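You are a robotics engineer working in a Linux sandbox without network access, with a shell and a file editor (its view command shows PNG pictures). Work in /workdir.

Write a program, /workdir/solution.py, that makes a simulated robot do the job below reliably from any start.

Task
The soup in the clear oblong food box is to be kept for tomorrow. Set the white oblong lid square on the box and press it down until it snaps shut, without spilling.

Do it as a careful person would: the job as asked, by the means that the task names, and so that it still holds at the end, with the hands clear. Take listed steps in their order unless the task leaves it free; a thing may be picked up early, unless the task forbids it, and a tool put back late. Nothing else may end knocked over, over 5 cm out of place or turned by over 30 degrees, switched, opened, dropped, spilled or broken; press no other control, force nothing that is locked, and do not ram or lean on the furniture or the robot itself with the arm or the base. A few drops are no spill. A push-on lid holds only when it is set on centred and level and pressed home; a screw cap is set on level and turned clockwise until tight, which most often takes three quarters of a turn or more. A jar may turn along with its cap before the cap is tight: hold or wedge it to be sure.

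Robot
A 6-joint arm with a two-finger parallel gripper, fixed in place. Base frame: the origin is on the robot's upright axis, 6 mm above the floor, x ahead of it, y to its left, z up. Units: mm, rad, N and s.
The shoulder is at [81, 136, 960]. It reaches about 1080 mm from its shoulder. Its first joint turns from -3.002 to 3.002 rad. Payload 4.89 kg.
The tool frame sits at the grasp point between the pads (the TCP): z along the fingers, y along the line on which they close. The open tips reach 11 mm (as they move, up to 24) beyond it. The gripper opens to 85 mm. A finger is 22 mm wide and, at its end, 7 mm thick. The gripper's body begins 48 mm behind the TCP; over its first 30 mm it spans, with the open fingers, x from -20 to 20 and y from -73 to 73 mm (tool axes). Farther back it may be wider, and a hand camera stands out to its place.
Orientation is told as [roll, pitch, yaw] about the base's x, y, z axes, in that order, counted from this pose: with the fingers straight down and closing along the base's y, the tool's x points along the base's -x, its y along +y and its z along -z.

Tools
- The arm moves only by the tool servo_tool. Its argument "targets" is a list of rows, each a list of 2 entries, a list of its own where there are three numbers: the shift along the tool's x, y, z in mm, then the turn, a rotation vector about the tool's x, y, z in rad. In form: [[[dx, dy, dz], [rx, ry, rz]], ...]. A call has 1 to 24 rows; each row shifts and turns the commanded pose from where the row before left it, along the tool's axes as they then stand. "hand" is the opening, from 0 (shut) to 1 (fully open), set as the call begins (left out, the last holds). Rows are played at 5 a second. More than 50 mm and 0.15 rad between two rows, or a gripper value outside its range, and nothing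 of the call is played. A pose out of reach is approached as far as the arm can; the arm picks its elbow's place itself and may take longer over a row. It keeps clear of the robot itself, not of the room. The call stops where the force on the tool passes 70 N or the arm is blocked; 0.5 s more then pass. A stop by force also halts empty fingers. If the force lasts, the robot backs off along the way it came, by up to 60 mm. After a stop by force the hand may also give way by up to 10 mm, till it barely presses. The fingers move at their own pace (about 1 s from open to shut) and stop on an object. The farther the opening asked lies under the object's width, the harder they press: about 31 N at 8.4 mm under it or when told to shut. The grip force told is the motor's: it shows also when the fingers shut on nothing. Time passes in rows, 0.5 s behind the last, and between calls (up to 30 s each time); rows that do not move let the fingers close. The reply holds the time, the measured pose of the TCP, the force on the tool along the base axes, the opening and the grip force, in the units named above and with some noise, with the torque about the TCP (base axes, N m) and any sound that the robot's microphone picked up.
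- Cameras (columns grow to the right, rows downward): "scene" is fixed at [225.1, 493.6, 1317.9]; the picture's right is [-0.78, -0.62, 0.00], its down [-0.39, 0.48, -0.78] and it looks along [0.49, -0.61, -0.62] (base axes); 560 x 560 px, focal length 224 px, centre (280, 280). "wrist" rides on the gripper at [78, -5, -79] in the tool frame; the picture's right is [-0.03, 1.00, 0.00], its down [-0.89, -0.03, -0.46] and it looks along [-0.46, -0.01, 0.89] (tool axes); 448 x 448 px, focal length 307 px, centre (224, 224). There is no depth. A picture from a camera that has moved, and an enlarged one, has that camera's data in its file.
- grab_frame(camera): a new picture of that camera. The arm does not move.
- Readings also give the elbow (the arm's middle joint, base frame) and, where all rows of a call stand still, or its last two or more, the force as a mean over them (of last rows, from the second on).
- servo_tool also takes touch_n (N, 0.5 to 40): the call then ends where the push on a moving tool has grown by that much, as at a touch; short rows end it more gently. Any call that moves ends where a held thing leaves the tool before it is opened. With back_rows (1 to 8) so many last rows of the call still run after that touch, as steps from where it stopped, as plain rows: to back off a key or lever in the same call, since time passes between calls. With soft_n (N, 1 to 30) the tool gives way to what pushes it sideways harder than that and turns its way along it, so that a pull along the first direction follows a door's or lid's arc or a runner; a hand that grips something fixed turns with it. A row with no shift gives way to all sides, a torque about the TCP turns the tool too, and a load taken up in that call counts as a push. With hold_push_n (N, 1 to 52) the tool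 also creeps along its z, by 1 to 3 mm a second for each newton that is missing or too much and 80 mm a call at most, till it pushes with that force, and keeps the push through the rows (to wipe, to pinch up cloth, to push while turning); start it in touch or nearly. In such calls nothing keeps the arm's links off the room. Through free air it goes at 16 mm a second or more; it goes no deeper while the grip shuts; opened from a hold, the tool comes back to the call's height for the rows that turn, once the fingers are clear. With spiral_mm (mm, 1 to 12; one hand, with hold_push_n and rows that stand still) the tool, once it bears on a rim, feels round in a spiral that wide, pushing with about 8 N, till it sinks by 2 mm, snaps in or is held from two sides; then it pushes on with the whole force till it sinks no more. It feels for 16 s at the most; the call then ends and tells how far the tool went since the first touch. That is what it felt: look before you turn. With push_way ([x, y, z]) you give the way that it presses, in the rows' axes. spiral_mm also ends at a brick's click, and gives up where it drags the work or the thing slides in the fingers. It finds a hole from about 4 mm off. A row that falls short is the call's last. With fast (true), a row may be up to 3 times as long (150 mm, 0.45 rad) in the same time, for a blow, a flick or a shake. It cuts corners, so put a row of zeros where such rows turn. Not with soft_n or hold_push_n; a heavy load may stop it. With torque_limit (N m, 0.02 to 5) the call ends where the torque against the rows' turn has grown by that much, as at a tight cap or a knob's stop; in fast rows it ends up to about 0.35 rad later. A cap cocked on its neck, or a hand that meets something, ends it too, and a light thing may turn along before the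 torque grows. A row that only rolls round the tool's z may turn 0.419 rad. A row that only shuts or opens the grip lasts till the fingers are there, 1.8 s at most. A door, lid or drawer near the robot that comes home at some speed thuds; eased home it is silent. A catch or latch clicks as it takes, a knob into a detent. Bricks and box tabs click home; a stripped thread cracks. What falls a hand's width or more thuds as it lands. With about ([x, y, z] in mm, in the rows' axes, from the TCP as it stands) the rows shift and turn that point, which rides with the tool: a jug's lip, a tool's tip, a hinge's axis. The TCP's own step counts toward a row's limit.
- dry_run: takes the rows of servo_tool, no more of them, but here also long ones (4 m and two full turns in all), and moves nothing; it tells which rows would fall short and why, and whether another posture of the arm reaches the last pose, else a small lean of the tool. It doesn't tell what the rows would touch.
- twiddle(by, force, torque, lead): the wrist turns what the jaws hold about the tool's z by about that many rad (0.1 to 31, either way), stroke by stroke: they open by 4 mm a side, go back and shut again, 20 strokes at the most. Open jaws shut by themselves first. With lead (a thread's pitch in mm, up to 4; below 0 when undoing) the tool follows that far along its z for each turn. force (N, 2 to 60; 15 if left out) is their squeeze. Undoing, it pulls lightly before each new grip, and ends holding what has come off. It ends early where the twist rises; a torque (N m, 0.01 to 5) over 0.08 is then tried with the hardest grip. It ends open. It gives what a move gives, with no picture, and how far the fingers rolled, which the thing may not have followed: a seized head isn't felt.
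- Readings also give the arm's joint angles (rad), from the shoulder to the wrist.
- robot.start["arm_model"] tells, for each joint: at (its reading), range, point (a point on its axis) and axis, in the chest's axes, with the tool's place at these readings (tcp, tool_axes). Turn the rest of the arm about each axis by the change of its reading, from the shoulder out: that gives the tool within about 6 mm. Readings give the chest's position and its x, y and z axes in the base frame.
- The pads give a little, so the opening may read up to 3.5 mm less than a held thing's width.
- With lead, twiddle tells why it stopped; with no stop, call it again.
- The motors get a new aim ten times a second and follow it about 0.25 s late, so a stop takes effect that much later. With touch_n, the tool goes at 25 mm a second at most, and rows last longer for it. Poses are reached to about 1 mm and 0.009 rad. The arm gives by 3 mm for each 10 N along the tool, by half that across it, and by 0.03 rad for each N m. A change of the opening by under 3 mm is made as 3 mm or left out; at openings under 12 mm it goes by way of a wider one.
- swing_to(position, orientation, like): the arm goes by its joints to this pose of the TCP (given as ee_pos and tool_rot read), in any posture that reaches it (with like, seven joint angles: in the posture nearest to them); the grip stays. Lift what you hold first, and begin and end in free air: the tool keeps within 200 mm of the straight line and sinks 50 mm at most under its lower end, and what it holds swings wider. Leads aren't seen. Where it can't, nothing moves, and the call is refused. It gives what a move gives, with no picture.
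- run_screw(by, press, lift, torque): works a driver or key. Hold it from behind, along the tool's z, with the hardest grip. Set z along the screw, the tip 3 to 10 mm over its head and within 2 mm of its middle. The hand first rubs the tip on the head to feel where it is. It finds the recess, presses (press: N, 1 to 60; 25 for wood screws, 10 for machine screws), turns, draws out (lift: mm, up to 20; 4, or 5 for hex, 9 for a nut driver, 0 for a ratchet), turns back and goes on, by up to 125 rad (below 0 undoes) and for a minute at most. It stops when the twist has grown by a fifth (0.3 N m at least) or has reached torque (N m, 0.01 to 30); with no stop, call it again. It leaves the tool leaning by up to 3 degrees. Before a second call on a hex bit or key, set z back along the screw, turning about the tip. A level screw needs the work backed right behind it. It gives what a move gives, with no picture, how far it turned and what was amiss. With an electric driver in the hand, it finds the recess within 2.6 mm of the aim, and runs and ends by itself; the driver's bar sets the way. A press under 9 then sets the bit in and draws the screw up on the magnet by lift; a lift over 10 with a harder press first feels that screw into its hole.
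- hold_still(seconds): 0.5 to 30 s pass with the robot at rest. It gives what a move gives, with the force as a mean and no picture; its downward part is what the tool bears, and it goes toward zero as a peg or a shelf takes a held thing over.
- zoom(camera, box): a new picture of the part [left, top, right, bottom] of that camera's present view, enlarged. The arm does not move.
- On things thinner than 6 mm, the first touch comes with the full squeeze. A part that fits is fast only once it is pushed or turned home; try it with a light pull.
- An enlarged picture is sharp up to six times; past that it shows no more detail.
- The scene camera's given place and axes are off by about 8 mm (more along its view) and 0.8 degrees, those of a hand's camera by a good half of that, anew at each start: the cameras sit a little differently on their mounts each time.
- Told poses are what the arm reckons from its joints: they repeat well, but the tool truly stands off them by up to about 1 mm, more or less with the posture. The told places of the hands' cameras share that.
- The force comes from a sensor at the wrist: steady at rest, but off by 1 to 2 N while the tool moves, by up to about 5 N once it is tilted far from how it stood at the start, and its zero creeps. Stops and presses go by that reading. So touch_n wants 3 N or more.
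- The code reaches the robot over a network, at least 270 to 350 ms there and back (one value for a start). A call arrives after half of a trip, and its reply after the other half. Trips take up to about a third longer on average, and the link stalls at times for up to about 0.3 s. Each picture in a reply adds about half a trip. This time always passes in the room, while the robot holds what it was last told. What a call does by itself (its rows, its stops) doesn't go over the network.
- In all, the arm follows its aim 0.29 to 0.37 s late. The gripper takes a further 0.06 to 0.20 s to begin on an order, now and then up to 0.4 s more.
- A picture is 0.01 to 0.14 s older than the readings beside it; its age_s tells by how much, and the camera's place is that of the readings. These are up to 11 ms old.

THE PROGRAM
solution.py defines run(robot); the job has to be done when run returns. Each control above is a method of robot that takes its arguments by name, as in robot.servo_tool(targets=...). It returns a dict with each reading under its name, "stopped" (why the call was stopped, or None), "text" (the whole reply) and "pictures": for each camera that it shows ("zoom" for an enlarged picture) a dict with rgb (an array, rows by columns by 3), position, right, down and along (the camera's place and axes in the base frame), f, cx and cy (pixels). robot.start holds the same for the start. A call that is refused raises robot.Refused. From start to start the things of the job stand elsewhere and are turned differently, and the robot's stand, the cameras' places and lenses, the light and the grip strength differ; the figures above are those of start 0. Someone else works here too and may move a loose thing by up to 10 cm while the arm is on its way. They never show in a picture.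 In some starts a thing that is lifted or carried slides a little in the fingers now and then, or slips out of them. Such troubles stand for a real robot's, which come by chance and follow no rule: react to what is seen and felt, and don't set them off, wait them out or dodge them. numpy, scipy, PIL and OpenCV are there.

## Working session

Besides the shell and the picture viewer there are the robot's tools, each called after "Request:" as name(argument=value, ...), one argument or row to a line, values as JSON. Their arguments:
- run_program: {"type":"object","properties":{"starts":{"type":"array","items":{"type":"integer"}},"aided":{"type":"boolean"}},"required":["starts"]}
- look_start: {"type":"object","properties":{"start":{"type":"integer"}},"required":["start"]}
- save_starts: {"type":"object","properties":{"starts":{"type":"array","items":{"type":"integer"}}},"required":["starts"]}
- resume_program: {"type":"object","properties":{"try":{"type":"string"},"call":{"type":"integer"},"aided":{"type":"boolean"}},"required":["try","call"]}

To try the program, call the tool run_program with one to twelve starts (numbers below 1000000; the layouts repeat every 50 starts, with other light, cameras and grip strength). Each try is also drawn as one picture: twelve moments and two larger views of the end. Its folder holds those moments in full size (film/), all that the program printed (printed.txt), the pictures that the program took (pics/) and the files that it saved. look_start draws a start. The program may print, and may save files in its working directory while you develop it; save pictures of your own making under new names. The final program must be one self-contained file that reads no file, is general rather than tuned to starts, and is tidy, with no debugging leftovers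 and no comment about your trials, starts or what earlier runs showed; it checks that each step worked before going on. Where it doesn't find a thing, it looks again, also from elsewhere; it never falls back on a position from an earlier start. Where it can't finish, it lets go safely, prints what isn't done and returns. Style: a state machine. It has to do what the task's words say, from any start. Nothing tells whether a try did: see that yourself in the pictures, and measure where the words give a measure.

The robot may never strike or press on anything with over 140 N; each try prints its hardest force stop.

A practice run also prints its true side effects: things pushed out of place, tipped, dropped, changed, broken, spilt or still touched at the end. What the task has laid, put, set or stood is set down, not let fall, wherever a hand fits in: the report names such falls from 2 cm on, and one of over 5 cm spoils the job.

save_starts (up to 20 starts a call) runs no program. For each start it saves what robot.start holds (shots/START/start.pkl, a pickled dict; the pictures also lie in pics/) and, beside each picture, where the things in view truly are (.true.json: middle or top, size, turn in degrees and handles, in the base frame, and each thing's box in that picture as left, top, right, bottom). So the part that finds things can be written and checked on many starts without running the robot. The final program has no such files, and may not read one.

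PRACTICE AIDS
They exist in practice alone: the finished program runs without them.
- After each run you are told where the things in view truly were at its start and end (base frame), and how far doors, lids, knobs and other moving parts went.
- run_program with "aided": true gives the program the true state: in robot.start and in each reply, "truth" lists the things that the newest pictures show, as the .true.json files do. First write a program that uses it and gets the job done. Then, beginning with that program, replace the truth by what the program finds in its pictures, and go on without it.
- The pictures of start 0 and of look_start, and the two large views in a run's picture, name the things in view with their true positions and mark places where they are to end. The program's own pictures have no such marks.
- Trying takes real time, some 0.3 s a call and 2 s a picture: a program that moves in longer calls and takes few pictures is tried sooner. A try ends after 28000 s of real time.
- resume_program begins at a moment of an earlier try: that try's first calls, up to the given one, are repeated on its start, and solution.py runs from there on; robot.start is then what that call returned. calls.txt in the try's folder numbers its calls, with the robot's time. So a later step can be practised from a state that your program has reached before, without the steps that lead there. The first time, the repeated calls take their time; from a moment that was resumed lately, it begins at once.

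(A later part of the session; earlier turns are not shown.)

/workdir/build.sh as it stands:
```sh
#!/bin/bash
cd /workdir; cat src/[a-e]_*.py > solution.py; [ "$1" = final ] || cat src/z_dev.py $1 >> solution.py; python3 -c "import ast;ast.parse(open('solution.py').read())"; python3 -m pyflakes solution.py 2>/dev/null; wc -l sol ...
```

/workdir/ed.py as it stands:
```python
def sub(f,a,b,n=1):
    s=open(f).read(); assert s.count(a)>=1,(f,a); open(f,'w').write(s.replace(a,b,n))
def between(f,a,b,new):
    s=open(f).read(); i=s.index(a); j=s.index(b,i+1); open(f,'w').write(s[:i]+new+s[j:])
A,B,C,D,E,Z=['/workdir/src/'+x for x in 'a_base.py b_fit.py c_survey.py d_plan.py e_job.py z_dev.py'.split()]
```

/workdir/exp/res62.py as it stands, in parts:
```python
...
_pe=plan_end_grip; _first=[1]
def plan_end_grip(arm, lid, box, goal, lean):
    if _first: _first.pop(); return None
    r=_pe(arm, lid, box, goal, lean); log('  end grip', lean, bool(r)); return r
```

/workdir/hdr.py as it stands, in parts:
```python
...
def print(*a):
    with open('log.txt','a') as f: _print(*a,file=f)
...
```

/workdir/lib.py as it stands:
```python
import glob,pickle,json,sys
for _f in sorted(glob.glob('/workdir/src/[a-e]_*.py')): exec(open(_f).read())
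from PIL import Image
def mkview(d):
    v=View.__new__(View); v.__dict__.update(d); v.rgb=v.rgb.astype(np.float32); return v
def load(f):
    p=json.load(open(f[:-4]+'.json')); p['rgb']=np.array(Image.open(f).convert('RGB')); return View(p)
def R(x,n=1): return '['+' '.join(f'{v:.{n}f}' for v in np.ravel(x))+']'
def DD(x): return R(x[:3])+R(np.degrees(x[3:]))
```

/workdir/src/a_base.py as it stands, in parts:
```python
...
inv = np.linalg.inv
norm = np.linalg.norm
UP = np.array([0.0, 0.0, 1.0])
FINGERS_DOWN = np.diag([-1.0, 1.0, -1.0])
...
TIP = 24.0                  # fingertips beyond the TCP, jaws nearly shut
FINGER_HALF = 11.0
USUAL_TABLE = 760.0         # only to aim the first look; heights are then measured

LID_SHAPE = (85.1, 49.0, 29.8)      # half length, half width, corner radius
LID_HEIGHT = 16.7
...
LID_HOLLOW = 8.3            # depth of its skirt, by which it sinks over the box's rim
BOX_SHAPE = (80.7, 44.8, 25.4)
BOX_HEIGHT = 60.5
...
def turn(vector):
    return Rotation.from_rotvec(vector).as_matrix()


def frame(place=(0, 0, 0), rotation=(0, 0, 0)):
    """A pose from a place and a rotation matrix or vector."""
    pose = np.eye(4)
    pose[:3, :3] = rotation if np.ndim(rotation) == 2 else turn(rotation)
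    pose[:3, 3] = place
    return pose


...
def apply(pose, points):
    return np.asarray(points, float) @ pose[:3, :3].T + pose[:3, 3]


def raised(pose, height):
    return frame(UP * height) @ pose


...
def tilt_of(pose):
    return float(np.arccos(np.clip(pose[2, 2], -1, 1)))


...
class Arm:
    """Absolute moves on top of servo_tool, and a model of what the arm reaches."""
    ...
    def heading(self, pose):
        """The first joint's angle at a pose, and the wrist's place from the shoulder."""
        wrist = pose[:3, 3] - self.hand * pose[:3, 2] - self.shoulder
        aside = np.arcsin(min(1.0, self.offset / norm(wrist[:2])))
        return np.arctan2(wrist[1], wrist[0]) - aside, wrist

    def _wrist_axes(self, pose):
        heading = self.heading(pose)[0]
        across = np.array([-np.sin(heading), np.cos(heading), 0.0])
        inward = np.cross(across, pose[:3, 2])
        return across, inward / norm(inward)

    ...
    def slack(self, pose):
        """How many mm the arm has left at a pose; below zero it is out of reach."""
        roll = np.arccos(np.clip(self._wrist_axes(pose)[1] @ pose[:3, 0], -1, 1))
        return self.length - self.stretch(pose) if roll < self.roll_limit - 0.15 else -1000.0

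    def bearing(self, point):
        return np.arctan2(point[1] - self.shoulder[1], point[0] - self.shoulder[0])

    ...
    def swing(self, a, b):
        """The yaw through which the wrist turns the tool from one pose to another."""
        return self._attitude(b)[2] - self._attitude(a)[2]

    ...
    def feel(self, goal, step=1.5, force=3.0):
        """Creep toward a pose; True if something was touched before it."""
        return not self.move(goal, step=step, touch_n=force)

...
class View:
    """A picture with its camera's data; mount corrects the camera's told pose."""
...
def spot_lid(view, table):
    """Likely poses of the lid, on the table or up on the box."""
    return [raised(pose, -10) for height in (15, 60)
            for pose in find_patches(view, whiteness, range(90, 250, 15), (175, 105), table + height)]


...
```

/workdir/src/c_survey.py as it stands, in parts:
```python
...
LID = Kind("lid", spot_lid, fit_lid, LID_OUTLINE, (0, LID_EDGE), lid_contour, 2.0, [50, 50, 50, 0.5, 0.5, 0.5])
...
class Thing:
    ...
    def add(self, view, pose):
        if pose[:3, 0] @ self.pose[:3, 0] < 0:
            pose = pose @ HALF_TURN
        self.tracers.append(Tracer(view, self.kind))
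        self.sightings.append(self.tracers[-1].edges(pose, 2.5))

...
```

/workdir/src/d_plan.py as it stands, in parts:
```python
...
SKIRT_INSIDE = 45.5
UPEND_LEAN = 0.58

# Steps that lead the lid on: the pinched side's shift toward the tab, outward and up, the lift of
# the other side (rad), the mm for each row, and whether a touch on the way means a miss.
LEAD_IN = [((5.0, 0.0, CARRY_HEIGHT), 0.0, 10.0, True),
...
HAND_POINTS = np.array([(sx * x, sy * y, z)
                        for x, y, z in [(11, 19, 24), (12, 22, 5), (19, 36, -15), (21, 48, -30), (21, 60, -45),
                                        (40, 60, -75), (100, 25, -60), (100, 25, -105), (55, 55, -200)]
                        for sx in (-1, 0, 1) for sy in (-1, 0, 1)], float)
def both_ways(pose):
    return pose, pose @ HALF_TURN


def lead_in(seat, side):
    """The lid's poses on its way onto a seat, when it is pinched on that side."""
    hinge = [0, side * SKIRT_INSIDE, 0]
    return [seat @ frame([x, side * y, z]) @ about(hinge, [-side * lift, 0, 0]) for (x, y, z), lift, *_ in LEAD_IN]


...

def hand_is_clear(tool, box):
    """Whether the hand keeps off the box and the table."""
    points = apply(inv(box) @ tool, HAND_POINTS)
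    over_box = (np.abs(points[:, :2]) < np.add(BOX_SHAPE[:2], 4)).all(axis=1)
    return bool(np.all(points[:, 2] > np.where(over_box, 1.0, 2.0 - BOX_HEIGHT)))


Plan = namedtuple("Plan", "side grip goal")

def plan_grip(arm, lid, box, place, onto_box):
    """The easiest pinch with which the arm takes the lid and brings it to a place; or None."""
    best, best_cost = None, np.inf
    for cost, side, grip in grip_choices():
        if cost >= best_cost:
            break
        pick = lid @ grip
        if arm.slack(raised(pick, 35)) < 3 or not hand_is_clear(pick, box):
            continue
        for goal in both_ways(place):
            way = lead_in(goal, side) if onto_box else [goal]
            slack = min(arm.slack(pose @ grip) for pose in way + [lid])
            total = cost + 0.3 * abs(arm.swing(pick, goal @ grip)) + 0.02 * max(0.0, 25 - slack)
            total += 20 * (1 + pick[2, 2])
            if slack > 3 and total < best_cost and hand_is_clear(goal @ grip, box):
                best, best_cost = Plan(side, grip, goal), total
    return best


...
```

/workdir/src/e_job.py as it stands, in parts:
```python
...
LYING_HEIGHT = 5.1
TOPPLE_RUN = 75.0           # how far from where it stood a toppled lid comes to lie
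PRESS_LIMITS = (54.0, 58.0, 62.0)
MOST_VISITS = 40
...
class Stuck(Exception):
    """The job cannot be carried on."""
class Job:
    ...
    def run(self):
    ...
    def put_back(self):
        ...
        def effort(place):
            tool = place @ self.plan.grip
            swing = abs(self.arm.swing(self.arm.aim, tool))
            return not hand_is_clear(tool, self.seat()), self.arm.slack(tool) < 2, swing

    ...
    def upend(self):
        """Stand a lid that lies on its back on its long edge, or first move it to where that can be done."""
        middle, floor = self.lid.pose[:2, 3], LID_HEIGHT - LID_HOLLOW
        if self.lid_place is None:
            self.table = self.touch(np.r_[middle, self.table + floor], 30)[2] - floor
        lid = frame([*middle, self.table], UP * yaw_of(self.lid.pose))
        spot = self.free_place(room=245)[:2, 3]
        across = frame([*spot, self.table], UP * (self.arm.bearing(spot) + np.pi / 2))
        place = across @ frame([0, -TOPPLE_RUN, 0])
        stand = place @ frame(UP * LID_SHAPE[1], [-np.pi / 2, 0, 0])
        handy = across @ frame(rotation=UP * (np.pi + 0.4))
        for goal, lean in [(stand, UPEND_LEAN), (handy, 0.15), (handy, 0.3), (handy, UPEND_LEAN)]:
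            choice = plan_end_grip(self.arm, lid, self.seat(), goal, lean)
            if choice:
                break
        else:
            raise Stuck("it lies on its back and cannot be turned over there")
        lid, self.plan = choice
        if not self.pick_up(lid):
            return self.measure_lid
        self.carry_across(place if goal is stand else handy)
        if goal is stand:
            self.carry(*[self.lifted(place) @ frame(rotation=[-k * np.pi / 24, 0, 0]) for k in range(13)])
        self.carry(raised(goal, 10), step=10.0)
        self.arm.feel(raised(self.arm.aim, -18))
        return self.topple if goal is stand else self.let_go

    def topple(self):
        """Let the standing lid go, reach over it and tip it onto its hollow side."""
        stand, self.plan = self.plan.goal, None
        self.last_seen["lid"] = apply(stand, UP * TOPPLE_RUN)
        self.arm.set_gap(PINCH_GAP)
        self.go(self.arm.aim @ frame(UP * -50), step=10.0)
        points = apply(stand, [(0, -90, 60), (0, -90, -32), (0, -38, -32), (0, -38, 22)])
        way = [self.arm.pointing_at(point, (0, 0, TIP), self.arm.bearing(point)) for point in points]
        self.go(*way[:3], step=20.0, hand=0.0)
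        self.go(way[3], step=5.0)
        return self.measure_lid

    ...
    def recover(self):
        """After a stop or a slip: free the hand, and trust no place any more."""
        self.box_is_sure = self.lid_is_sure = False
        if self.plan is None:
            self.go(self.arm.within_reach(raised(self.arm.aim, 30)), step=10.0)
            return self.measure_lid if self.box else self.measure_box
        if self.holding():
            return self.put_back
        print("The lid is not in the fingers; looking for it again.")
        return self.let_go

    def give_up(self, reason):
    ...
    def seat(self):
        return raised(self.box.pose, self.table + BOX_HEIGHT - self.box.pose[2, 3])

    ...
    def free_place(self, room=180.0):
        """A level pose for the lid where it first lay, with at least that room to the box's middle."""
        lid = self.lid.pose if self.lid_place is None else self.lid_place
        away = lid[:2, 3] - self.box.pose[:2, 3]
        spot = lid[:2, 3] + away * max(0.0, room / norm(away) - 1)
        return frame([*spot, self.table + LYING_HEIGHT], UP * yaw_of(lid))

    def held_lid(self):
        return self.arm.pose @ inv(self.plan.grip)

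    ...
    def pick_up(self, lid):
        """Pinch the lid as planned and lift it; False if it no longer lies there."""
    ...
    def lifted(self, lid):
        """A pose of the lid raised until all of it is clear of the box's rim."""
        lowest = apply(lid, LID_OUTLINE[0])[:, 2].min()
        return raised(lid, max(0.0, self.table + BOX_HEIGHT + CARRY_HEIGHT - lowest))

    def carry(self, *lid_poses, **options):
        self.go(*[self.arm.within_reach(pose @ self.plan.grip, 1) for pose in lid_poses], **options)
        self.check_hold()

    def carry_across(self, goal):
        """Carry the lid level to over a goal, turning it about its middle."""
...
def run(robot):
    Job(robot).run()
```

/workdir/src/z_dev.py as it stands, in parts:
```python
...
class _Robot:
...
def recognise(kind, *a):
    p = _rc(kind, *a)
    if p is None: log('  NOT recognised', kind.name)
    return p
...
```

View /tmp/m.png

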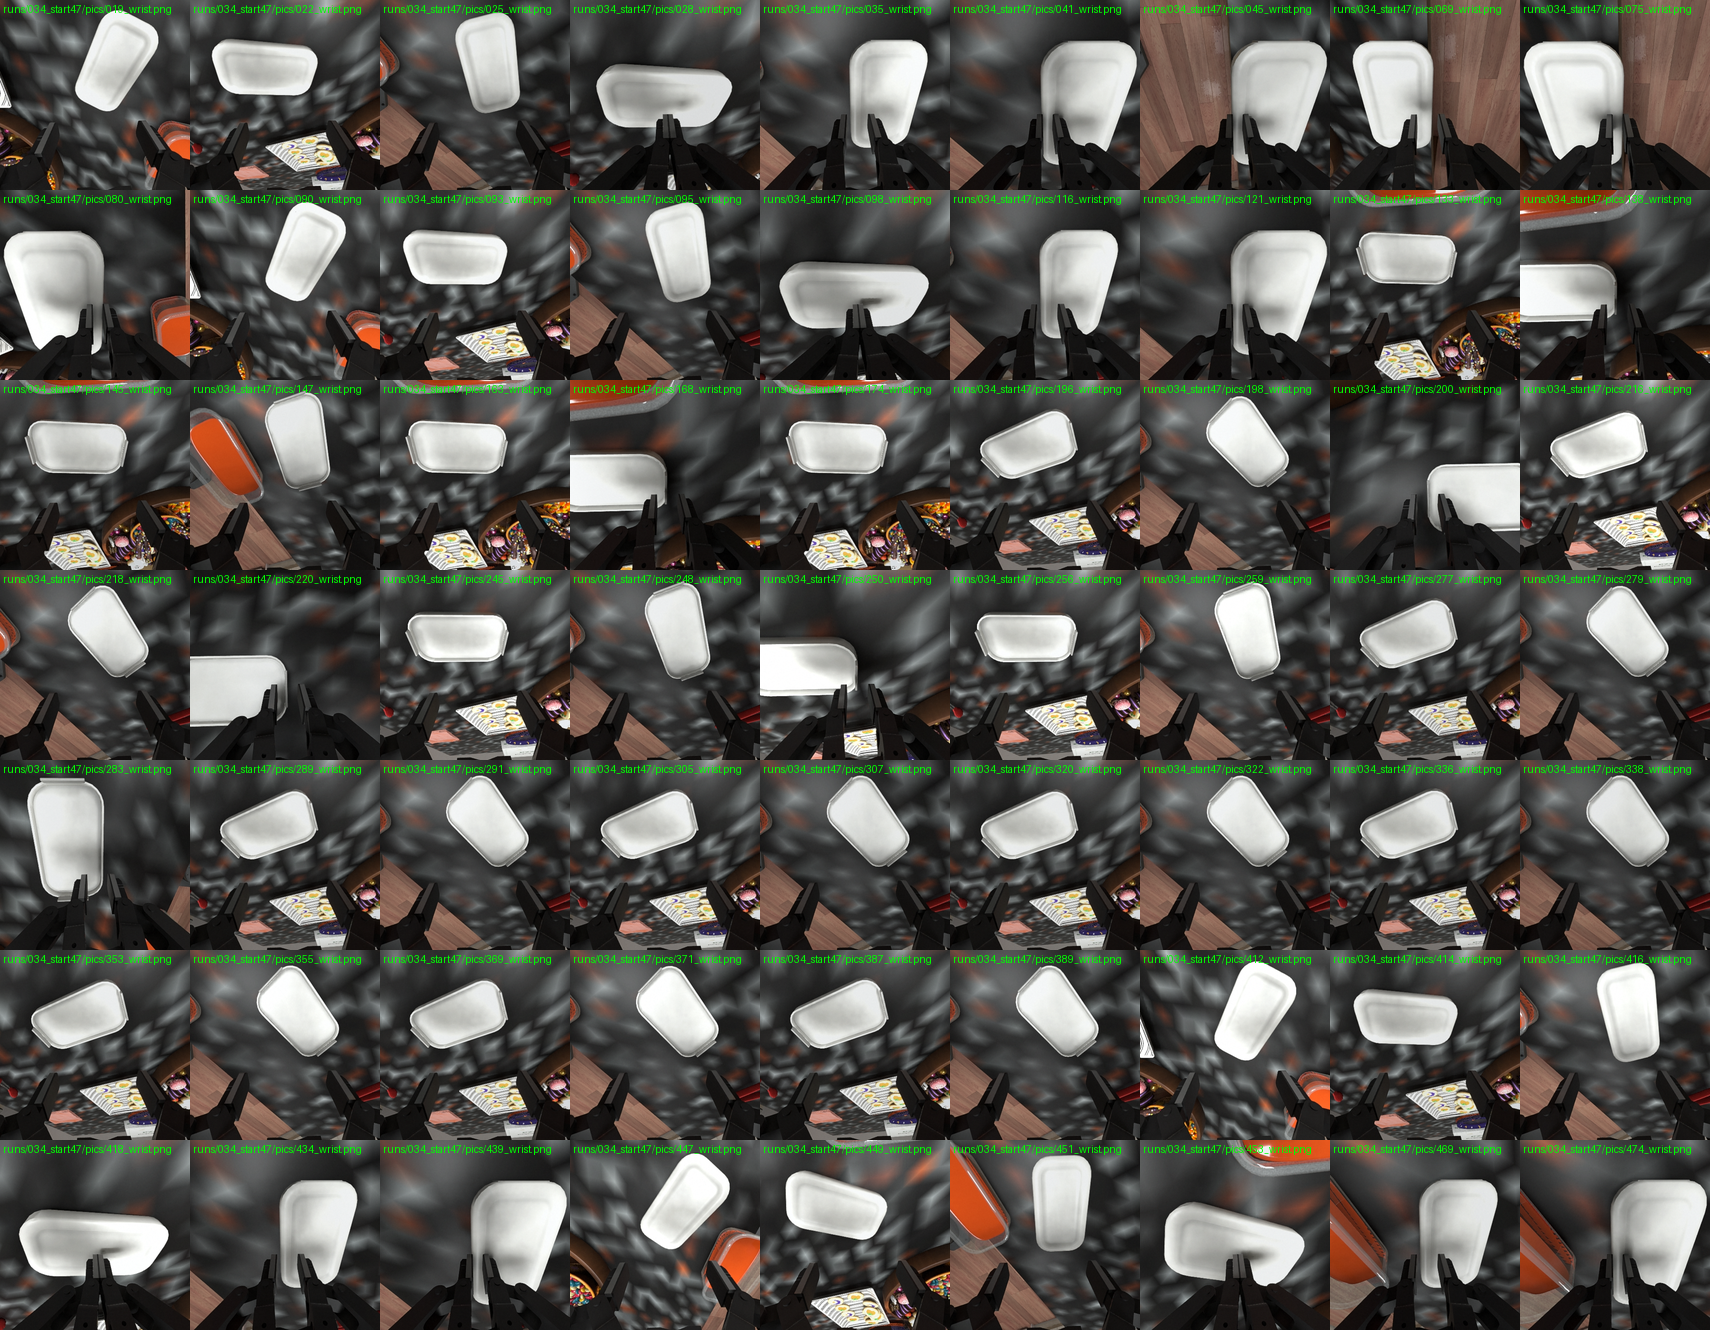

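View /workdir/runs/034_start47/film.png

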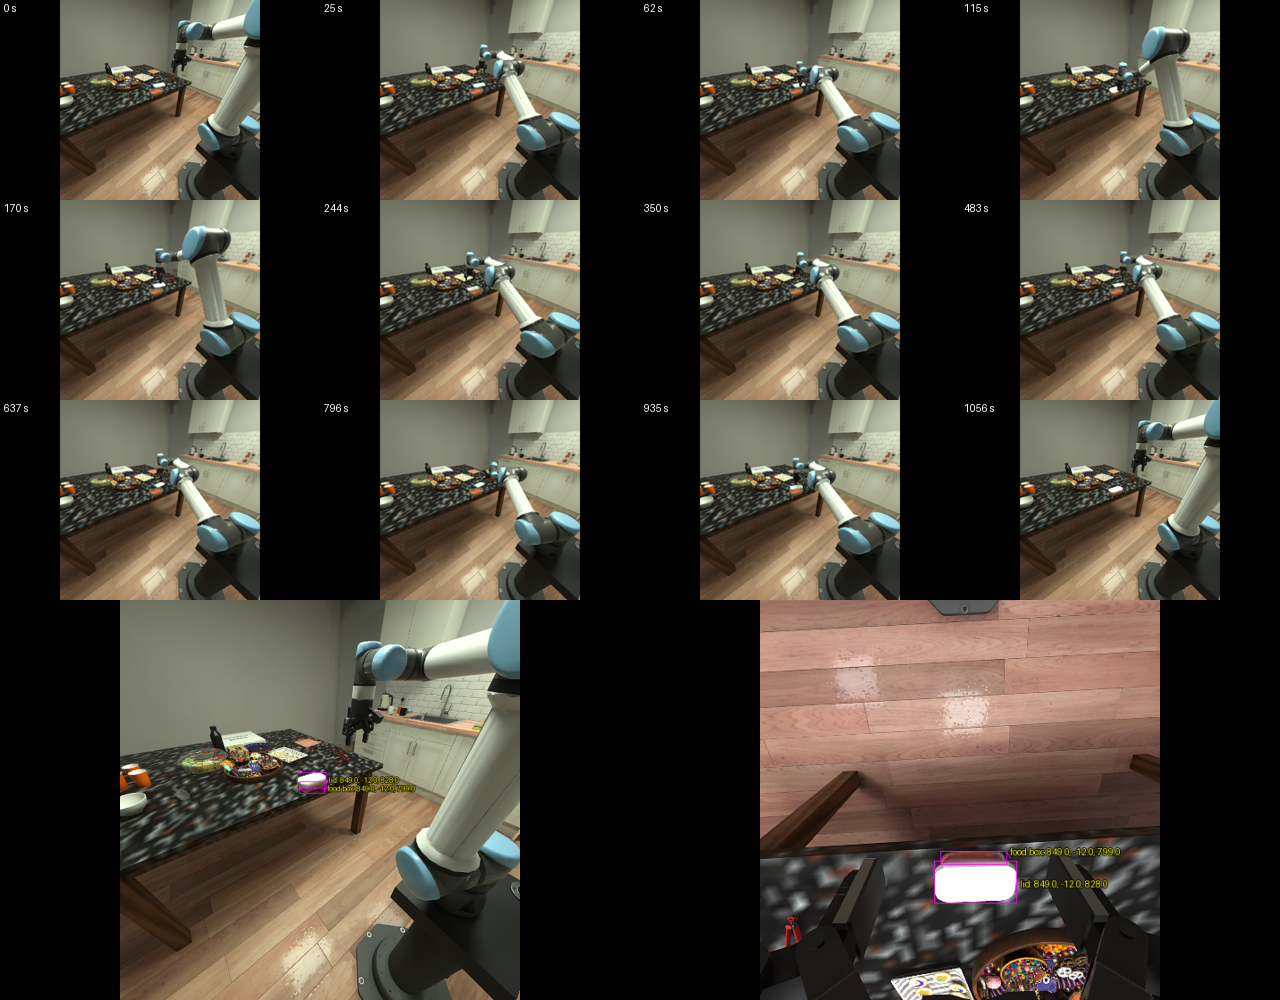

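```bash
cd /workdir && cat runs/034_start47/pics/289_wrist.json | tr -d ' \n' | cut -c1-500; echo; awk '{printf "%s:%s:%s ", $1,$2,substr($4,1,1)}' runs/034_start47/calls.txt | cut -c1-4400 | tail -c 3300
```

```text
{"position":[916.3,-133.9,961.9],"right":[0.1821,0.9826,0.0377],"down":[0.7082,-0.1577,0.6883],"along":[0.6821,-0.0986,-0.7246],"f":264.7,"cx":224.0,"cy":224.0,"age_s":0.091}

6:225.0:s 107:225.3:g 108:231.2:s 109:231.6:g 110:234.0:s 111:234.3:g 112:239.1:s 113:239.4:g 114:244.3:s 115:244.7:g 116:249.6:s 117:249.9:g 118:255.8:s 119:258.1:s 120:260.0:s 121:261.9:s 122:263.4:s 123:265.1:s 124:266.8:s 125:268.5:s 126:270.4:s 127:270.7:g 128:275.4:s 129:275.7:g 130:280.6:s 131:280.9:g 132:286.0:s 133:286.3:g 134:292.1:s 135:292.4:g 136:294.9:s 137:295.2:g 138:300.0:s 139:300.3:g 140:305.1:s 141:305.4:g 142:310.5:s 143:310.8:g 144:316.6:s 145:319.1:s 146:321.2:s 147:323.1:s 148:324.6:s 149:326.5:s 150:329.0:s 151:331.7:s 152:334.3:s 153:336.0:s 154:337.7:s 155:340.2:s 156:340.5:g 157:345.0:s 158:345.3:g 159:350.3:s 160:350.6:g 161:355.8:s 162:356.1:g 163:360.8:s 164:361.2:g 165:363.6:s 166:365.5:s 167:367.4:s 168:368.9:s 169:370.9:s 170:372.6:s 171:374.4:s 172:380.1:s 173:381.2:s 174:381.5:g 175:386.0:s 176:386.4:g 177:391.2:s 178:391.5:g 179:396.6:s 180:396.9:g 181:401.8:s 182:402.1:g 183:404.6:s 184:406.7:s 185:408.6:s 186:410.1:s 187:412.0:s 188:417.0:s 189:418.1:s 190:420.1:s 191:423.2:s 192:425.1:s 193:427.3:s 194:430.2:s 195:432.1:s 196:434.4:s 197:435.7:s 198:438.0:s 199:439.7:s 200:441.8:s 201:442.1:g 202:446.8:s 203:447.1:g 204:452.1:s 205:452.4:g 206:457.7:s 207:458.0:g 208:463.9:s 209:464.2:g 210:466.7:s 211:467.0:g 212:471.7:s 213:472.1:g 214:477.0:s 215:477.3:g 216:482.6:s 217:482.9:g 218:488.8:s 219:491.1:s 220:493.2:s 221:495.1:s 222:496.6:s 223:498.5:s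 224:500.6:s 225:503.3:s 226:505.9:s 227:507.6:s 228:509.4:s 229:511.9:s 230:512.2:g 231:516.9:s 232:517.2:g 233:522.1:s 234:522.4:g 235:527.7:s 236:528.0:g 237:535.1:s 238:537.7:s 239:538.0:g 240:542.9:s 241:543.2:g 242:547.7:s 243:548.0:g 244:552.9:s 245:553.2:g 246:558.2:s 247:558.5:g 248:565.4:s 249:568.1:s 250:570.4:s 251:572.3:s 252:574.0:s 253:575.7:s 254:577.4:s 255:582.1:s 256:582.4:g 257:586.9:s 258:587.2:g 259:592.1:s 260:592.4:g 261:597.5:s 262:597.8:g 263:601.4:s 264:603.7:s 265:605.6:s 266:607.3:s 267:609.0:s 268:610.7:s 269:614.2:s 270:614.7:g 271:619.3:s 272:619.6:g 273:624.5:s 274:624.8:g 275:629.9:s 276:630.2:g 277:637.2:s 278:639.7:s 279:642.0:s 280:643.9:s 281:645.6:s 282:647.5:s 283:649.2:s 284:653.9:s 285:654.2:g 286:658.8:s 287:659.1:g 288:664.0:s 289:664.3:g 290:669.4:s 291:669.7:g 292:674.6:s 293:676.9:s 294:679.0:s 295:680.9:s 296:682.6:s 297:684.5:s 298:686.2:s 299:692.1:s 300:693.4:s 301:693.7:g 302:698.2:s 303:698.5:g 304:703.4:s 305:703.7:g 306:708.8:s 307:709.1:g 308:715.7:s 309:718.2:s 310:720.5:s 311:722.4:s 312:724.1:s 313:726.2:s 314:727.9:s 315:732.6:s 316:733.0:g 317:737.7:s 318:738.0:g 319:742.9:s 320:743.2:g 321:748.5:s 322:748.8:g 323:755.7:s 324:758.2:s 325:760.5:s 326:762.4:s 327:764.1:s 328:765.8:s 329:767.5:s 330:772.3:s 331:772.6:g 332:777.3:s 333:777.6:g 334:780.0:s 335:780.3:g 336:785.2:s 337:785.5:g 338:790.6:s 339:790.9:g 340:795.7:s 341:798.2:s 342:800.2:s 343:802.1:s 344:803.6:s 345:805.5:s 346:809.9:s 347:811.0:s 348:812.6:s 349:815.9:s 350:818.0:s 351:820.1:s 352:823.5:s 353:825.2:s 354:827.5:s 355:831.4:s 356:834.5:s 357:836.6:s 358:836.9:g 359:841.4:s 360:841.7:g 361:846.1:s 362:846.4:g 363:851.2:s 364:851.6:g 365:857.0:s 366:857.3:g 367:860.3:s 368:861.6:s 369:864.4:s 370:864.8:g 371:865.5:z 372:870.1:s 373:870.4:g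 374:874.9:s 375:875.2:g 376:879.8:s 377:880.1:g 378:881.2:z 379:887.2:s 380:889.7:s 3
```

Request:
save_starts(
  starts=[47],
)

```text
shots/47: start.pkl, pics/000_scene.true.json, pics/000_wrist.true.json
```

```bash
cd /workdir && python3 - <<'EOF'
from lib import *
s=pickle.load(open('shots/47/start.pkl','rb'))
m={k:np.asarray(v).tolist() if not isinstance(v,str) else v for k,v in s['arm_model'].items()}
p=recognise(LID,load('runs/034_start47/pics/022_wrist.png'),769); print(p[:3,3])
open('exp/res47.py','w').write(f'''
_init=_Robot.__init__
def _i(s, robot):
    _init(s, robot); s.start=dict(robot.start)
    s.start.setdefault('arm_model', {m!r})
    s.start['pictures']=dict(s.start.get('pictures',{{}})); s.start['pictures']['scene']=robot.grab_frame(camera='scene')['pictures']['scene']
_Robot.__init__=_i
MOST_VISITS=5
def _DEV(job):
    job.table=769.6; job.lid_place=frame([{p[0,3]:.0f},{p[1,3]:.0f},775]); job.home=frame({s['ee_pos']},FINGERS_DOWN)
    job.run()
''')
EOF
./build.sh exp/res47.py
```

```text
[1012.43703837 -167.34553579  767.79913211]
1180 solution.py
```

Request:
resume_program(
  try="034_start47",
  call=276,
  aided=true,
)

```text
start 47: the program ran to its end; ended at 964 s after 158 calls; force stops 0; side effects: none; picture: runs/036_start47/film.png
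truly, at the start (base frame, mm): food box middle [838.0, -15.0, 799.0], turned -90.0 degrees
truly, at the end (base frame, mm): food box middle [827.0, -12.0, 799.0], turned -89.0 degrees
The lid is not in the fingers; looking for it again.
The lid is not in the fingers; looking for it again.
Not done: the lid is not snapped shut on the box, because the lid is nowhere to be seen.
```

```bash
cd /workdir && cp final_v1.py solution.py; grep -v "'hand': 1.0" runs/035_start47/log.txt | cut -c1-180 | head -90
```

```text
grep: runs/035_start47/log.txt: No such file or directory
```

```bash
cd /workdir; cmp solution.py final_v1.py && echo "solution = final_v1"; ls -d runs/03[4-9]_start47; grep -v "'hand': 1.0" runs/036_start47/log.txt | cut -c1-180 | head -90
```

```text
solution = final_v1
runs/034_start47
runs/036_start47
measure_box #0 t=0
  take_in True box [837.6 -13.1 825.2] yaw 90.4 slope [0.000 0.000] sup [1.00 0.95 0.98 0.95] M [-5.7 -4.3 -7.3][0.0 0.1 0.0]
measure_lid #10 t=651.3
  take_in True lid [1013.4 -180.4 772.3] yaw 101.7 slope [-0.008 -0.003] sup [0.89 0.80 0.84 0.90] M [-5.3 -2.2 -11.2][0.1 0.0 0.0]
upend #19 t=672.7
    #20 14 {'hand': 0.28} [1017.8 -266.3 835.0] [0.000 0.579 -2.941] F [0.7 1.0 1.5] gap 24.0 0.0
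  lid_unmoved True 1.0
    #22 7 {'touch_n': 3.0} [1017.8 -266.1 811.5] [0.000 0.579 -2.941] F [0.5 0.6 1.2] gap 24.0 0.2
    #23 5 {} [1017.6 -266.0 805.8] [0.000 0.579 -2.941] F [0.7 0.8 1.6] gap 24.0 0.0
    #24 2 {'hand': 0.0} [1017.6 -266.0 805.8] [0.000 0.579 -2.941] F [0.5 0.8 1.3] gap 2.8 32.7
    #25 3 {} [1017.7 -266.2 820.3] [0.000 0.579 -2.941] F [0.9 1.0 1.0] gap 0.0 28.7
  #25 STOP stopped in row 3: the held thing left the tool; the commanded pose is  [] [0.9 1.0 1.0]
recover #25 t=685.9
let_go #25 t=685.9
    #26 2 {'hand': 0.28} [1017.7 -266.1 820.3] [0.000 0.579 -2.941] F [1.3 0.6 1.0] gap 24.0 0.1
    #27 4 {} [1017.8 -266.0 850.6] [0.000 0.579 -2.941] F [0.4 1.0 0.7] gap 24.0 0.0
measure_lid #27 t=689.3
  take_in True lid [1014 -182 777] tilt 180 err [0.3 0.8 11.5] -0.1 slope [0.003 0.184] sup [0.92 0.77 0.86 0.82] M [-5.3 -1.5 -11.9][0.2 0.0 0.1]
fetch #36 t=711.8
  plan (1, '[28.0 43.0 13.3]', '[-0.19 -0.16]', 9, 13, 1.35) 0.1s
    #37 10 {'hand': 0.28} [973.6 -156.1 854.3] [-0.026 -0.187 -1.354] F [1.3 -0.9 -0.2] gap 24.0 0.1
  lid_unmoved True 0.85
    #39 7 {'touch_n': 3.0} [969.0 -157.6 830.7] [-0.024 -0.186 -1.354] F [1.6 -1.0 0.1] gap 24.0 0.1
    #40 5 {} [968.2 -158.1 824.5] [-0.024 -0.187 -1.363] F [1.1 -1.0 -0.2] gap 24.0 0.1
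    #41 2 {'hand': 0.0} [968.2 -158.2 824.6] [-0.024 -0.187 -1.363] F [1.4 -0.9 -0.1] gap 0.0 29.4
recover #41 t=722.2
let_go #41 t=722.2
    #42 2 {'hand': 0.28} [968.2 -158.2 824.6] [-0.024 -0.187 -1.363] F [1.3 -1.0 -0.5] gap 24.0 0.1
    #43 4 {} [967.2 -157.4 854.8] [-0.018 -0.193 -1.365] F [1.5 -0.6 -0.3] gap 24.0 0.1
measure_lid #43 t=725.8
  take_in True lid [1014 -182 777] tilt 180 err [-0.1 1.2 4.9] -0.2 slope [-0.009 0.014] sup [0.89 0.80 0.86 0.91] M [-5.1 -1.2 -12.3][0.2 -0.0 0.0]
upend #51 t=745.2
    #52 14 {'hand': 0.28} [1018.6 -267.1 835.2] [0.002 0.583 -2.936] F [0.8 1.3 1.2] gap 24.0 0.0
  lid_unmoved True 1.0
    #54 7 {'touch_n': 3.0} [1018.5 -267.0 811.5] [0.002 0.583 -2.936] F [0.5 1.0 1.3] gap 24.0 0.1
    #55 5 {} [1018.4 -266.9 805.1] [0.002 0.581 -2.936] F [1.1 0.9 0.8] gap 24.0 0.0
    #56 2 {'hand': 0.0} [1018.4 -266.9 805.1] [0.002 0.581 -2.936] F [0.8 1.0 1.0] gap 2.8 32.9
    #57 3 {} [1018.7 -266.9 820.0] [-0.004 0.578 -2.937] F [1.2 1.1 0.5] gap 2.8 32.5
  grip change [-0.0 -0.0 0.0][0.0 0.0 0.0] share 1.0 gap 2.8 32.5 [1015 -183 792] tilt 180 err [-1.0 2.2 0.6] -0.2 slope [-0.003 -0.002]
    #58 5 {} [1018.2 -267.7 887.6] [-0.004 0.578 -2.937] F [0.5 1.1 0.4] gap 2.8 33.0
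    #59 24 {} [1087.3 -235.9 877.7] [1.094 0.597 -1.475] F [1.5 1.3 3.2] gap 4.5 34.0
  TEXT ['out of reach, approached as far as the arm can: row 17 (row 17: joint 3 at its end (1 is at the shoulder); short by 4.0 mm and 0.087 rad)']
    #60 24 {} [1087.7 -233.8 878.4] [1.087 0.580 -1.462] F [0.8 1.8 3.6] gap 4.5 34.2
  TEXT ['out of reach, approached as far as the arm can: row 1 (row 1: joint 3 at its end (1 is at the shoulder); short by 4.0 mm and 0.035 rad)']
    #61 3 {} [1086.8 -232.1 881.5] [1.073 0.536 -1.430] F [0.7 1.8 3.0] gap 4.5 34.1
    #62 24 {} [1093.5 -149.1 886.7] [0.566 -0.358 -0.829] F [1.0 1.0 2.2] gap 3.5 32.7
  TEXT ['out of reach, approached as far as the arm can: row 12 (row 12: joint 3 at its end (1 is at the shoulder); short by 8.0 mm and 0.105 rad)']
    #63 6 {} [1086.7 -135.2 873.4] [0.716 -0.738 -1.133] F [2.9 -0.5 3.9] gap 4.0 33.6
    #64 7 {} [1075.8 -98.5 841.0] [0.018 -0.990 -0.197] F [1.9 -0.8 1.1] gap 3.2 32.8
    #65 13 {'touch_n': 3.0} [1076.7 -99.7 840.9] [0.005 -1.007 -0.188] F [2.0 -1.1 0.6] gap 3.2 32.6
topple #65 t=778.4
    #66 2 {'hand': 0.28} [1076.7 -99.8 840.7] [0.003 -1.005 -0.189] F [2.3 -1.2 1.5] gap 24.0 0.0
    #67 7 {} [1060.7 -95.1 834.4] [0.004 -0.990 -0.188] F [2.4 -0.5 1.7] gap 24.0 0.0
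  #67 STOP stopped in row 4: the arm was blocked (forearm on something outside);  [] [2.4 -0.5 1.7]
recover #67 t=781.6
    #68 4 {} [1060.5 -95.1 864.1] [0.003 -0.988 -0.187] F [2.1 -0.7 1.6] gap 24.0 0.1
measure_lid #68 t=783.4
  NOT recognised lid
  NOT recognised lid
  NOT recognised lid
  NOT recognised lid
  NOT recognised lid
  NOT recognised lid
  NOT recognised lid
  NOT recognised lid
  NOT recognised lid
  NOT recognised lid
  NOT recognised lid
  NOT recognised lid
  NOT recognised lid
  NOT recognised lid
  NOT recognised lid
  NOT recognised lid
  NOT recognised lid
  NOT recognised lid
  NOT recognised lid
  NOT recognised lid
  NOT recognised lid
  NOT recognised lid
  NOT recognised lid
  NOT recognised lid
  NOT recognised lid
  NOT recognised lid
  NOT recognised lid
  NOT recognised lid
  NOT recognised lid
  NOT recognised lid
  NOT recognised lid
  NOT recognised lid
  NOT recognised lid
```

View /workdir/runs/036_start47/film.png

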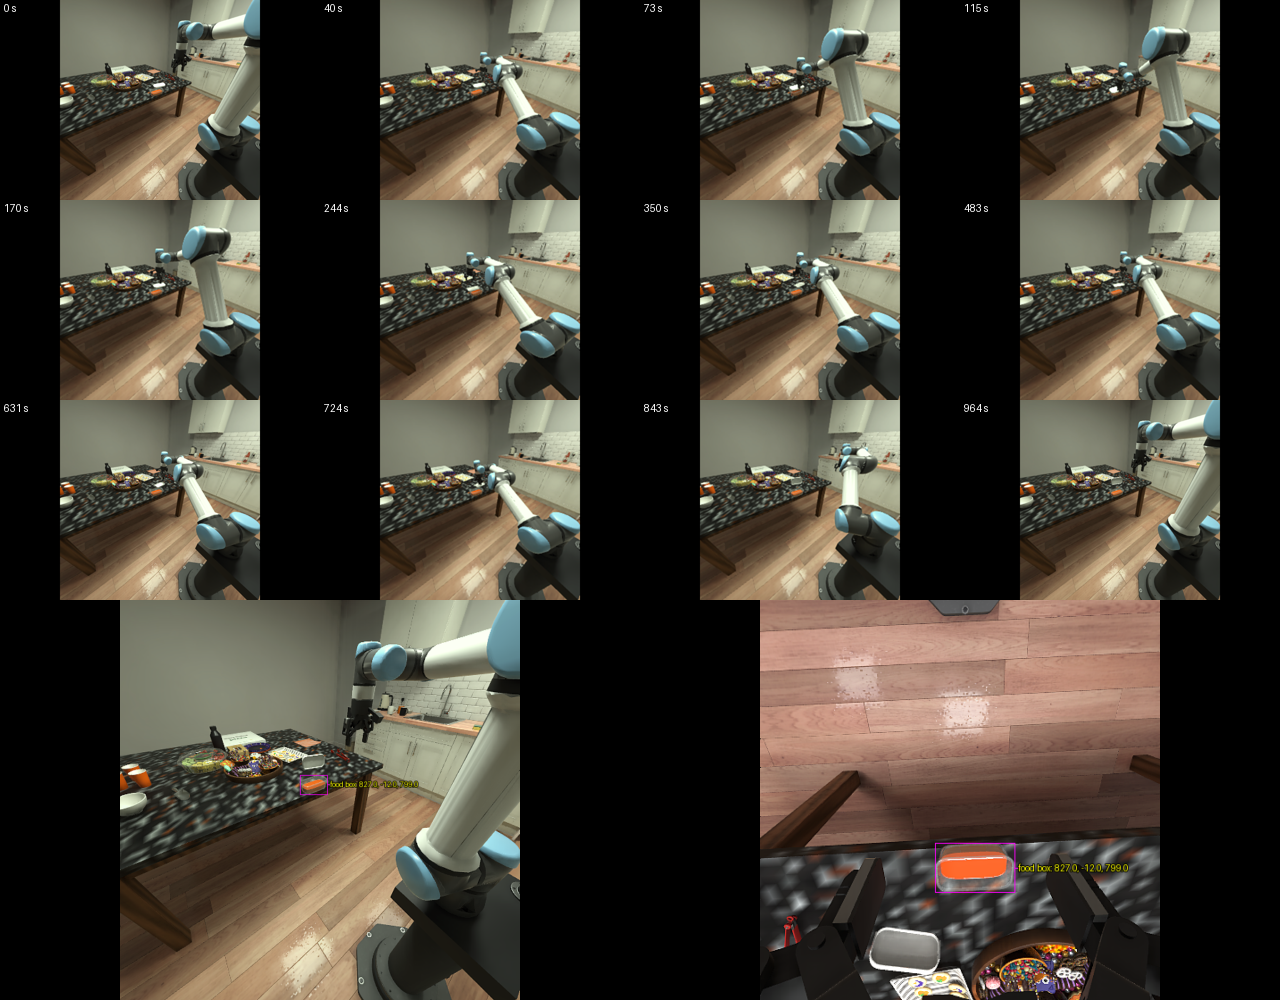

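```bash
cd /workdir && cp -r src src_v2 && cat > /tmp/e.py <<'EOF'
from ed import *
sub(A,'''FINGER_HALF = 11.0
''','''FINGER_HALF = 11.0
WRIST_RADIUS = 50.0
''')
sub(A,'''    def bearing(self, point):
''','''    def underside(self, pose):
        """The height of the lowest part of the wrist at a pose."""
        dip = min(0.0, self.wrist * self._wrist_axes(pose)[1][2])
        return pose[2, 3] - self.hand * pose[2, 2] + dip - WRIST_RADIUS

    def bearing(self, point):
''')
between(D,'def hand_is_clear','Plan = namedtuple','''def hand_is_clear(arm, tool, box):
    """Whether the hand keeps off the box and the table, and the wrist stays well above the box's rim."""
    points = apply(inv(box) @ tool, HAND_POINTS)
    over_box = (np.abs(points[:, :2]) < np.add(BOX_SHAPE[:2], 4)).all(axis=1)
    return np.all(points[:, 2] > np.where(over_box, 1.0, 2.0 - BOX_HEIGHT)) and arm.underside(tool) > box[2, 3] + 20


''')
s=open(D).read()
s=s.replace('hand_is_clear(pick, box)','hand_is_clear(arm, pick, box)').replace('hand_is_clear(goal @ grip, box)','hand_is_clear(arm, goal @ grip, box)')
s=s[:s.index('def plan_end_grip')]+'''def plan_end_grip(arm, lid, box, goals, lean):
    """For a lid on its back: a pinch on an end of its skirt, leaning toward a long edge.

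    Returns the lid's pose, with y toward that edge, and a plan that brings it to one of the goals; or None.
    """
    height = LID_HEIGHT - LID_HOLLOW + FINGER_HALF * np.sin(lean) + 1.5
    choices = []
    for pose, end, facing, goal in itertools.product(both_ways(lid), (1, -1), (np.pi / 2, -np.pi / 2), goals):
        rotation = turn([lean, 0, 0]) @ turn(UP * facing) @ FINGERS_DOWN
        grip = frame([end * LID_SHAPE[0], 0, height], rotation) @ frame([0, 0, -TIP])
        tools = [pose @ grip, raised(pose, 35) @ grip, goal @ grip]
        if all(arm.slack(tool) > 3 and hand_is_clear(arm, tool, box) for tool in tools):
            choices.append((abs(arm.swing(tools[0], tools[-1])), pose, Plan(end, grip, goal)))
    return min(choices, key=lambda choice: choice[0])[1:] if choices else None


def plan_upending(arm, lid, box, spot):
    """As plan_end_grip: to stand the lid on edge beside a spot or, failing that, to lay it on the spot."""
    across = frame(spot, UP * (arm.bearing(spot) + np.pi / 2))
    stands = [across @ frame(rotation=UP * yaw) @ frame([0, -TOPPLE_RUN, 0]) @ ON_EDGE
              for yaw in (1.05, -1.05, 1.3, -1.3, 1.55, -1.55)]
    places = [across @ frame(rotation=UP * yaw) for yaw in (2.6, -2.6)]
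    ways = [(stands, UPEND_LEAN), (places, 0.15), (places, 0.3), (places, UPEND_LEAN)]
    return next(filter(None, (plan_end_grip(arm, lid, box, *way) for way in ways)), None)


'''
s=s.replace('''UPEND_LEAN = 0.58
''','''UPEND_LEAN = 0.58
ON_EDGE = frame(UP * LID_SHAPE[1], [-np.pi / 2, 0, 0])      # from lying on its back to standing
TOPPLE_RUN = 75.0           # how far from where it stood a toppled lid comes to lie
''')
open(D,'w').write(s)
sub(E,'''TOPPLE_RUN = 75.0           # how far from where it stood a toppled lid comes to lie
''','')
sub(E,'hand_is_clear(tool, self.seat())','hand_is_clear(self.arm, tool, self.seat())')
between(E,'''        spot = self.free_place(room=245)[:2, 3]''','''    def topple''','''        spot = np.r_[self.free_place(room=245)[:2, 3], self.table]
        choice = plan_upending(self.arm, lid, self.seat(), spot)
        if choice is None:
            raise Stuck("it lies on its back and cannot be turned over there")
        lid, self.plan = choice
        if not self.pick_up(lid):
            return self.measure_lid
        goal = self.plan.goal
        place = goal @ inv(ON_EDGE) if is_on_edge(goal) else goal
        self.carry_across(place)
        if is_on_edge(goal):
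            self.carry(*[self.lifted(place) @ frame(rotation=[-k * np.pi / 24, 0, 0]) for k in range(13)])
        self.carry(raised(goal, 10), step=10.0)
        self.arm.feel(raised(self.arm.aim, -18))
        return self.topple if is_on_edge(goal) else self.let_go

''')
sub(E,'''        print("The lid is not in the fingers; looking for it again.")
        return self.let_go
''','''        print("The lid is not in the fingers; looking for it again.")
        return self.topple if is_on_edge(self.plan.goal) and is_on_edge(self.held_lid()) else self.let_go
''')
sub(D,'''def lead_in(seat, side):''','''def is_on_edge(lid):
    return tilt_of(lid) > 1.4


def lead_in(seat, side):''')
EOF
PYTHONPATH=. python3 /tmp/e.py && cat > t14.py <<'EOF'
from lib import *
class Rb: pass
rb=Rb(); rb.start=pickle.load(open('shots/47/start.pkl','rb')); arm=Arm(rb)
arm.reply={'ee_pos':[1060.7,-95.1,834.4],'tool_rot':[0.004,-0.990,-0.188]}
p=arm.pose; print('wrist underside at the block',arm.underside(p),'centre',arm.shoulder+arm.heading(p)[1]+arm.wrist*arm._wrist_axes(p)[1],'box rim 829; hand',arm.hand,arm.wrist)
rng=np.random.default_rng(0); tot=Counter()
for s in list(range(30))+[47]:
    rb=Rb(); rb.start=pickle.load(open(f'shots/{s}/start.pkl','rb')); arm=Arm(rb)
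    T={t['name']:t for f in glob.glob(f'shots/{s}/pics/*.true.json') for t in json.load(open(f))['things']}
    b=T['food box']; box=frame(np.add(b['centre'],[0,0,30.2]),UP*np.radians(b['yaw'])); table=box[2,3]-60.5
    l=spot_lid(View(rb.start['pictures']['scene']),table)[0]
    away=l[:2,3]-box[:2,3]; spot=np.r_[l[:2,3]+away*max(0,245/norm(away)-1),table]
    c=Counter(); sw=[]
    for k in range(20):
        a=np.arctan2(away[1],away[0])+rng.normal(0,.6); p=box[:2,3]+rng.uniform(125,200)*np.array([np.cos(a),np.sin(a)])
        lid=frame([*p,table],UP*rng.uniform(0,np.pi))
        r=plan_upending(arm,lid,box,spot)
        if r is None: c['none']+=1; continue
        if not is_on_edge(r[1].goal):
            r=plan_upending(arm,r[1].goal,box,spot)
            if not(r and is_on_edge(r[1].goal)): c['loop']+=1; continue
            c['two']+=1
        else: c['stand']+=1
        sw.append(abs(arm.swing(r[0]@r[1].grip,r[1].goal@r[1].grip)))
    print(s,int(norm(spot[:2]-arm.shoulder[:2])),dict(c),R([np.mean(sw),max(sw)]) if sw else ''); tot+=c
print(tot)
EOF
python3 t14.py
```

```text
wrist underside at the block 833.6478317296345 centre [808.3333276  -45.1700161  883.64783173] box rim 829; hand 242.08133999999998 100.01956999999994
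0 861 {'stand': 19, 'none': 1} [0.7 1.8]
1 815 {'stand': 19, 'none': 1} [0.5 1.4]
2 872 {'stand': 19, 'none': 1} [0.7 1.8]
3 953 {'none': 8, 'stand': 12} [0.6 1.9]
4 856 {'stand': 19, 'two': 1} [0.6 1.7]
5 841 {'stand': 19, 'two': 1} [0.7 1.6]
6 862 {'stand': 19, 'two': 1} [0.7 1.8]
7 861 {'stand': 20} [0.8 1.7]
8 862 {'stand': 19, 'two': 1} [0.8 1.6]
9 877 {'stand': 17, 'none': 1, 'two': 2} [0.7 1.6]
10 837 {'stand': 19, 'none': 1} [0.7 1.7]
11 949 {'stand': 17, 'none': 3} [1.1 2.7]
12 919 {'stand': 19, 'two': 1} [0.8 2.0]
13 856 {'stand': 17, 'none': 1, 'two': 2} [0.8 1.7]
14 842 {'stand': 20} [0.6 1.6]
15 928 {'stand': 20} [0.7 2.0]
16 818 {'stand': 19, 'none': 1} [0.5 1.4]
17 887 {'stand': 20} [0.7 1.7]
18 925 {'stand': 15, 'none': 3, 'two': 2} [0.9 2.3]
19 807 {'stand': 18, 'none': 1, 'two': 1} [0.6 1.5]
20 832 {'stand': 20} [0.6 1.5]
21 859 {'stand': 19, 'none': 1} [0.7 1.7]
22 922 {'stand': 18, 'none': 2} [1.1 2.5]
23 969 {'stand': 16, 'none': 3, 'two': 1} [0.6 2.5]
24 809 {'stand': 19, 'two': 1} [0.6 1.5]
25 870 {'stand': 20} [0.6 1.5]
26 972 {'stand': 17, 'none': 2, 'two': 1} [1.1 2.4]
27 825 {'stand': 19, 'two': 1} [0.6 1.6]
28 763 {'stand': 20} [0.6 1.5]
29 889 {'stand': 19, 'none': 1} [0.8 1.8]
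47 969 {'stand': 16, 'none': 2, 'two': 2} [0.6 2.5]
Counter({'stand': 569, 'none': 33, 'two': 18})
```

```bash
cd /workdir && sed -i 's/WRIST_RADIUS = 50.0/WRIST_RADIUS = 60.0/' src/a_base.py && python3 t14.py | tail -1; cat exp/flip1.py; sed -i 's/MOST_VISITS=5/MOST_VISITS=20/' exp/res47.py; ./build.sh exp/res47.py
```

```text
Counter({'stand': 569, 'none': 33, 'two': 18})
def _DEV(job):
    arm=job.arm
    while job.measure_box()==job.measure_box: pass
    while job.measure_lid()==job.measure_lid: pass
    job.feel_lid()
    lid=job.lid_pose(); place=job.turning_place(); goal=place@frame(UP*49,[-np.pi/2,0,0]); ch=[]
    for pose,end,facing in itertools.product((lid,lid@HALF_TURN),(1,-1),(np.pi/2,-np.pi/2)):
        grip=frame([end*79,0,12.2+11*np.sin(.58)],turn([.58,0,0])@turn(UP*facing)@FINGERS_DOWN)@frame([0,0,-TIP])
        T=[pose@grip,goal@grip]
        if all(arm.slack(t)>10 and hand_is_clear(t,job.seat()) for t in T): ch.append((abs(arm.swing(*T)),pose,Plan(end,grip,goal)))
    _,lid,job.plan=min(ch,key=lambda c:c[0])
    try:
        job.pinch(lid); job.carry(job.lifted(lid),step=20); job.carry_across(place)
        job.carry(*[job.lifted(place)@frame(rotation=[a,0,0]) for a in np.linspace(0,-np.pi/2,13)])
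        job.carry(raised(goal,10),step=10); arm.feel(raised(arm.aim,-18)); job.topple()
    except Setback: job.let_go()
    job.lid_is_sure=False
    job.run()
1196 solution.py
```

Request:
resume_program(
  try="034_start47",
  call=276,
  aided=true,
)

```text
start 47: the program ran to its end; ended at 932 s after 139 calls; force stops 0; side effects: none; picture: runs/037_start47/film.png
truly, at the start (base frame, mm): food box middle [838.0, -15.0, 799.0], turned -90.0 degrees
truly, at the end (base frame, mm): food box middle [842.0, -10.0, 799.0], turned -89.0 degrees; lid middle [842.0, -10.0, 828.0], turned -89.0 degrees
The lid is on the box and has snapped shut.
```

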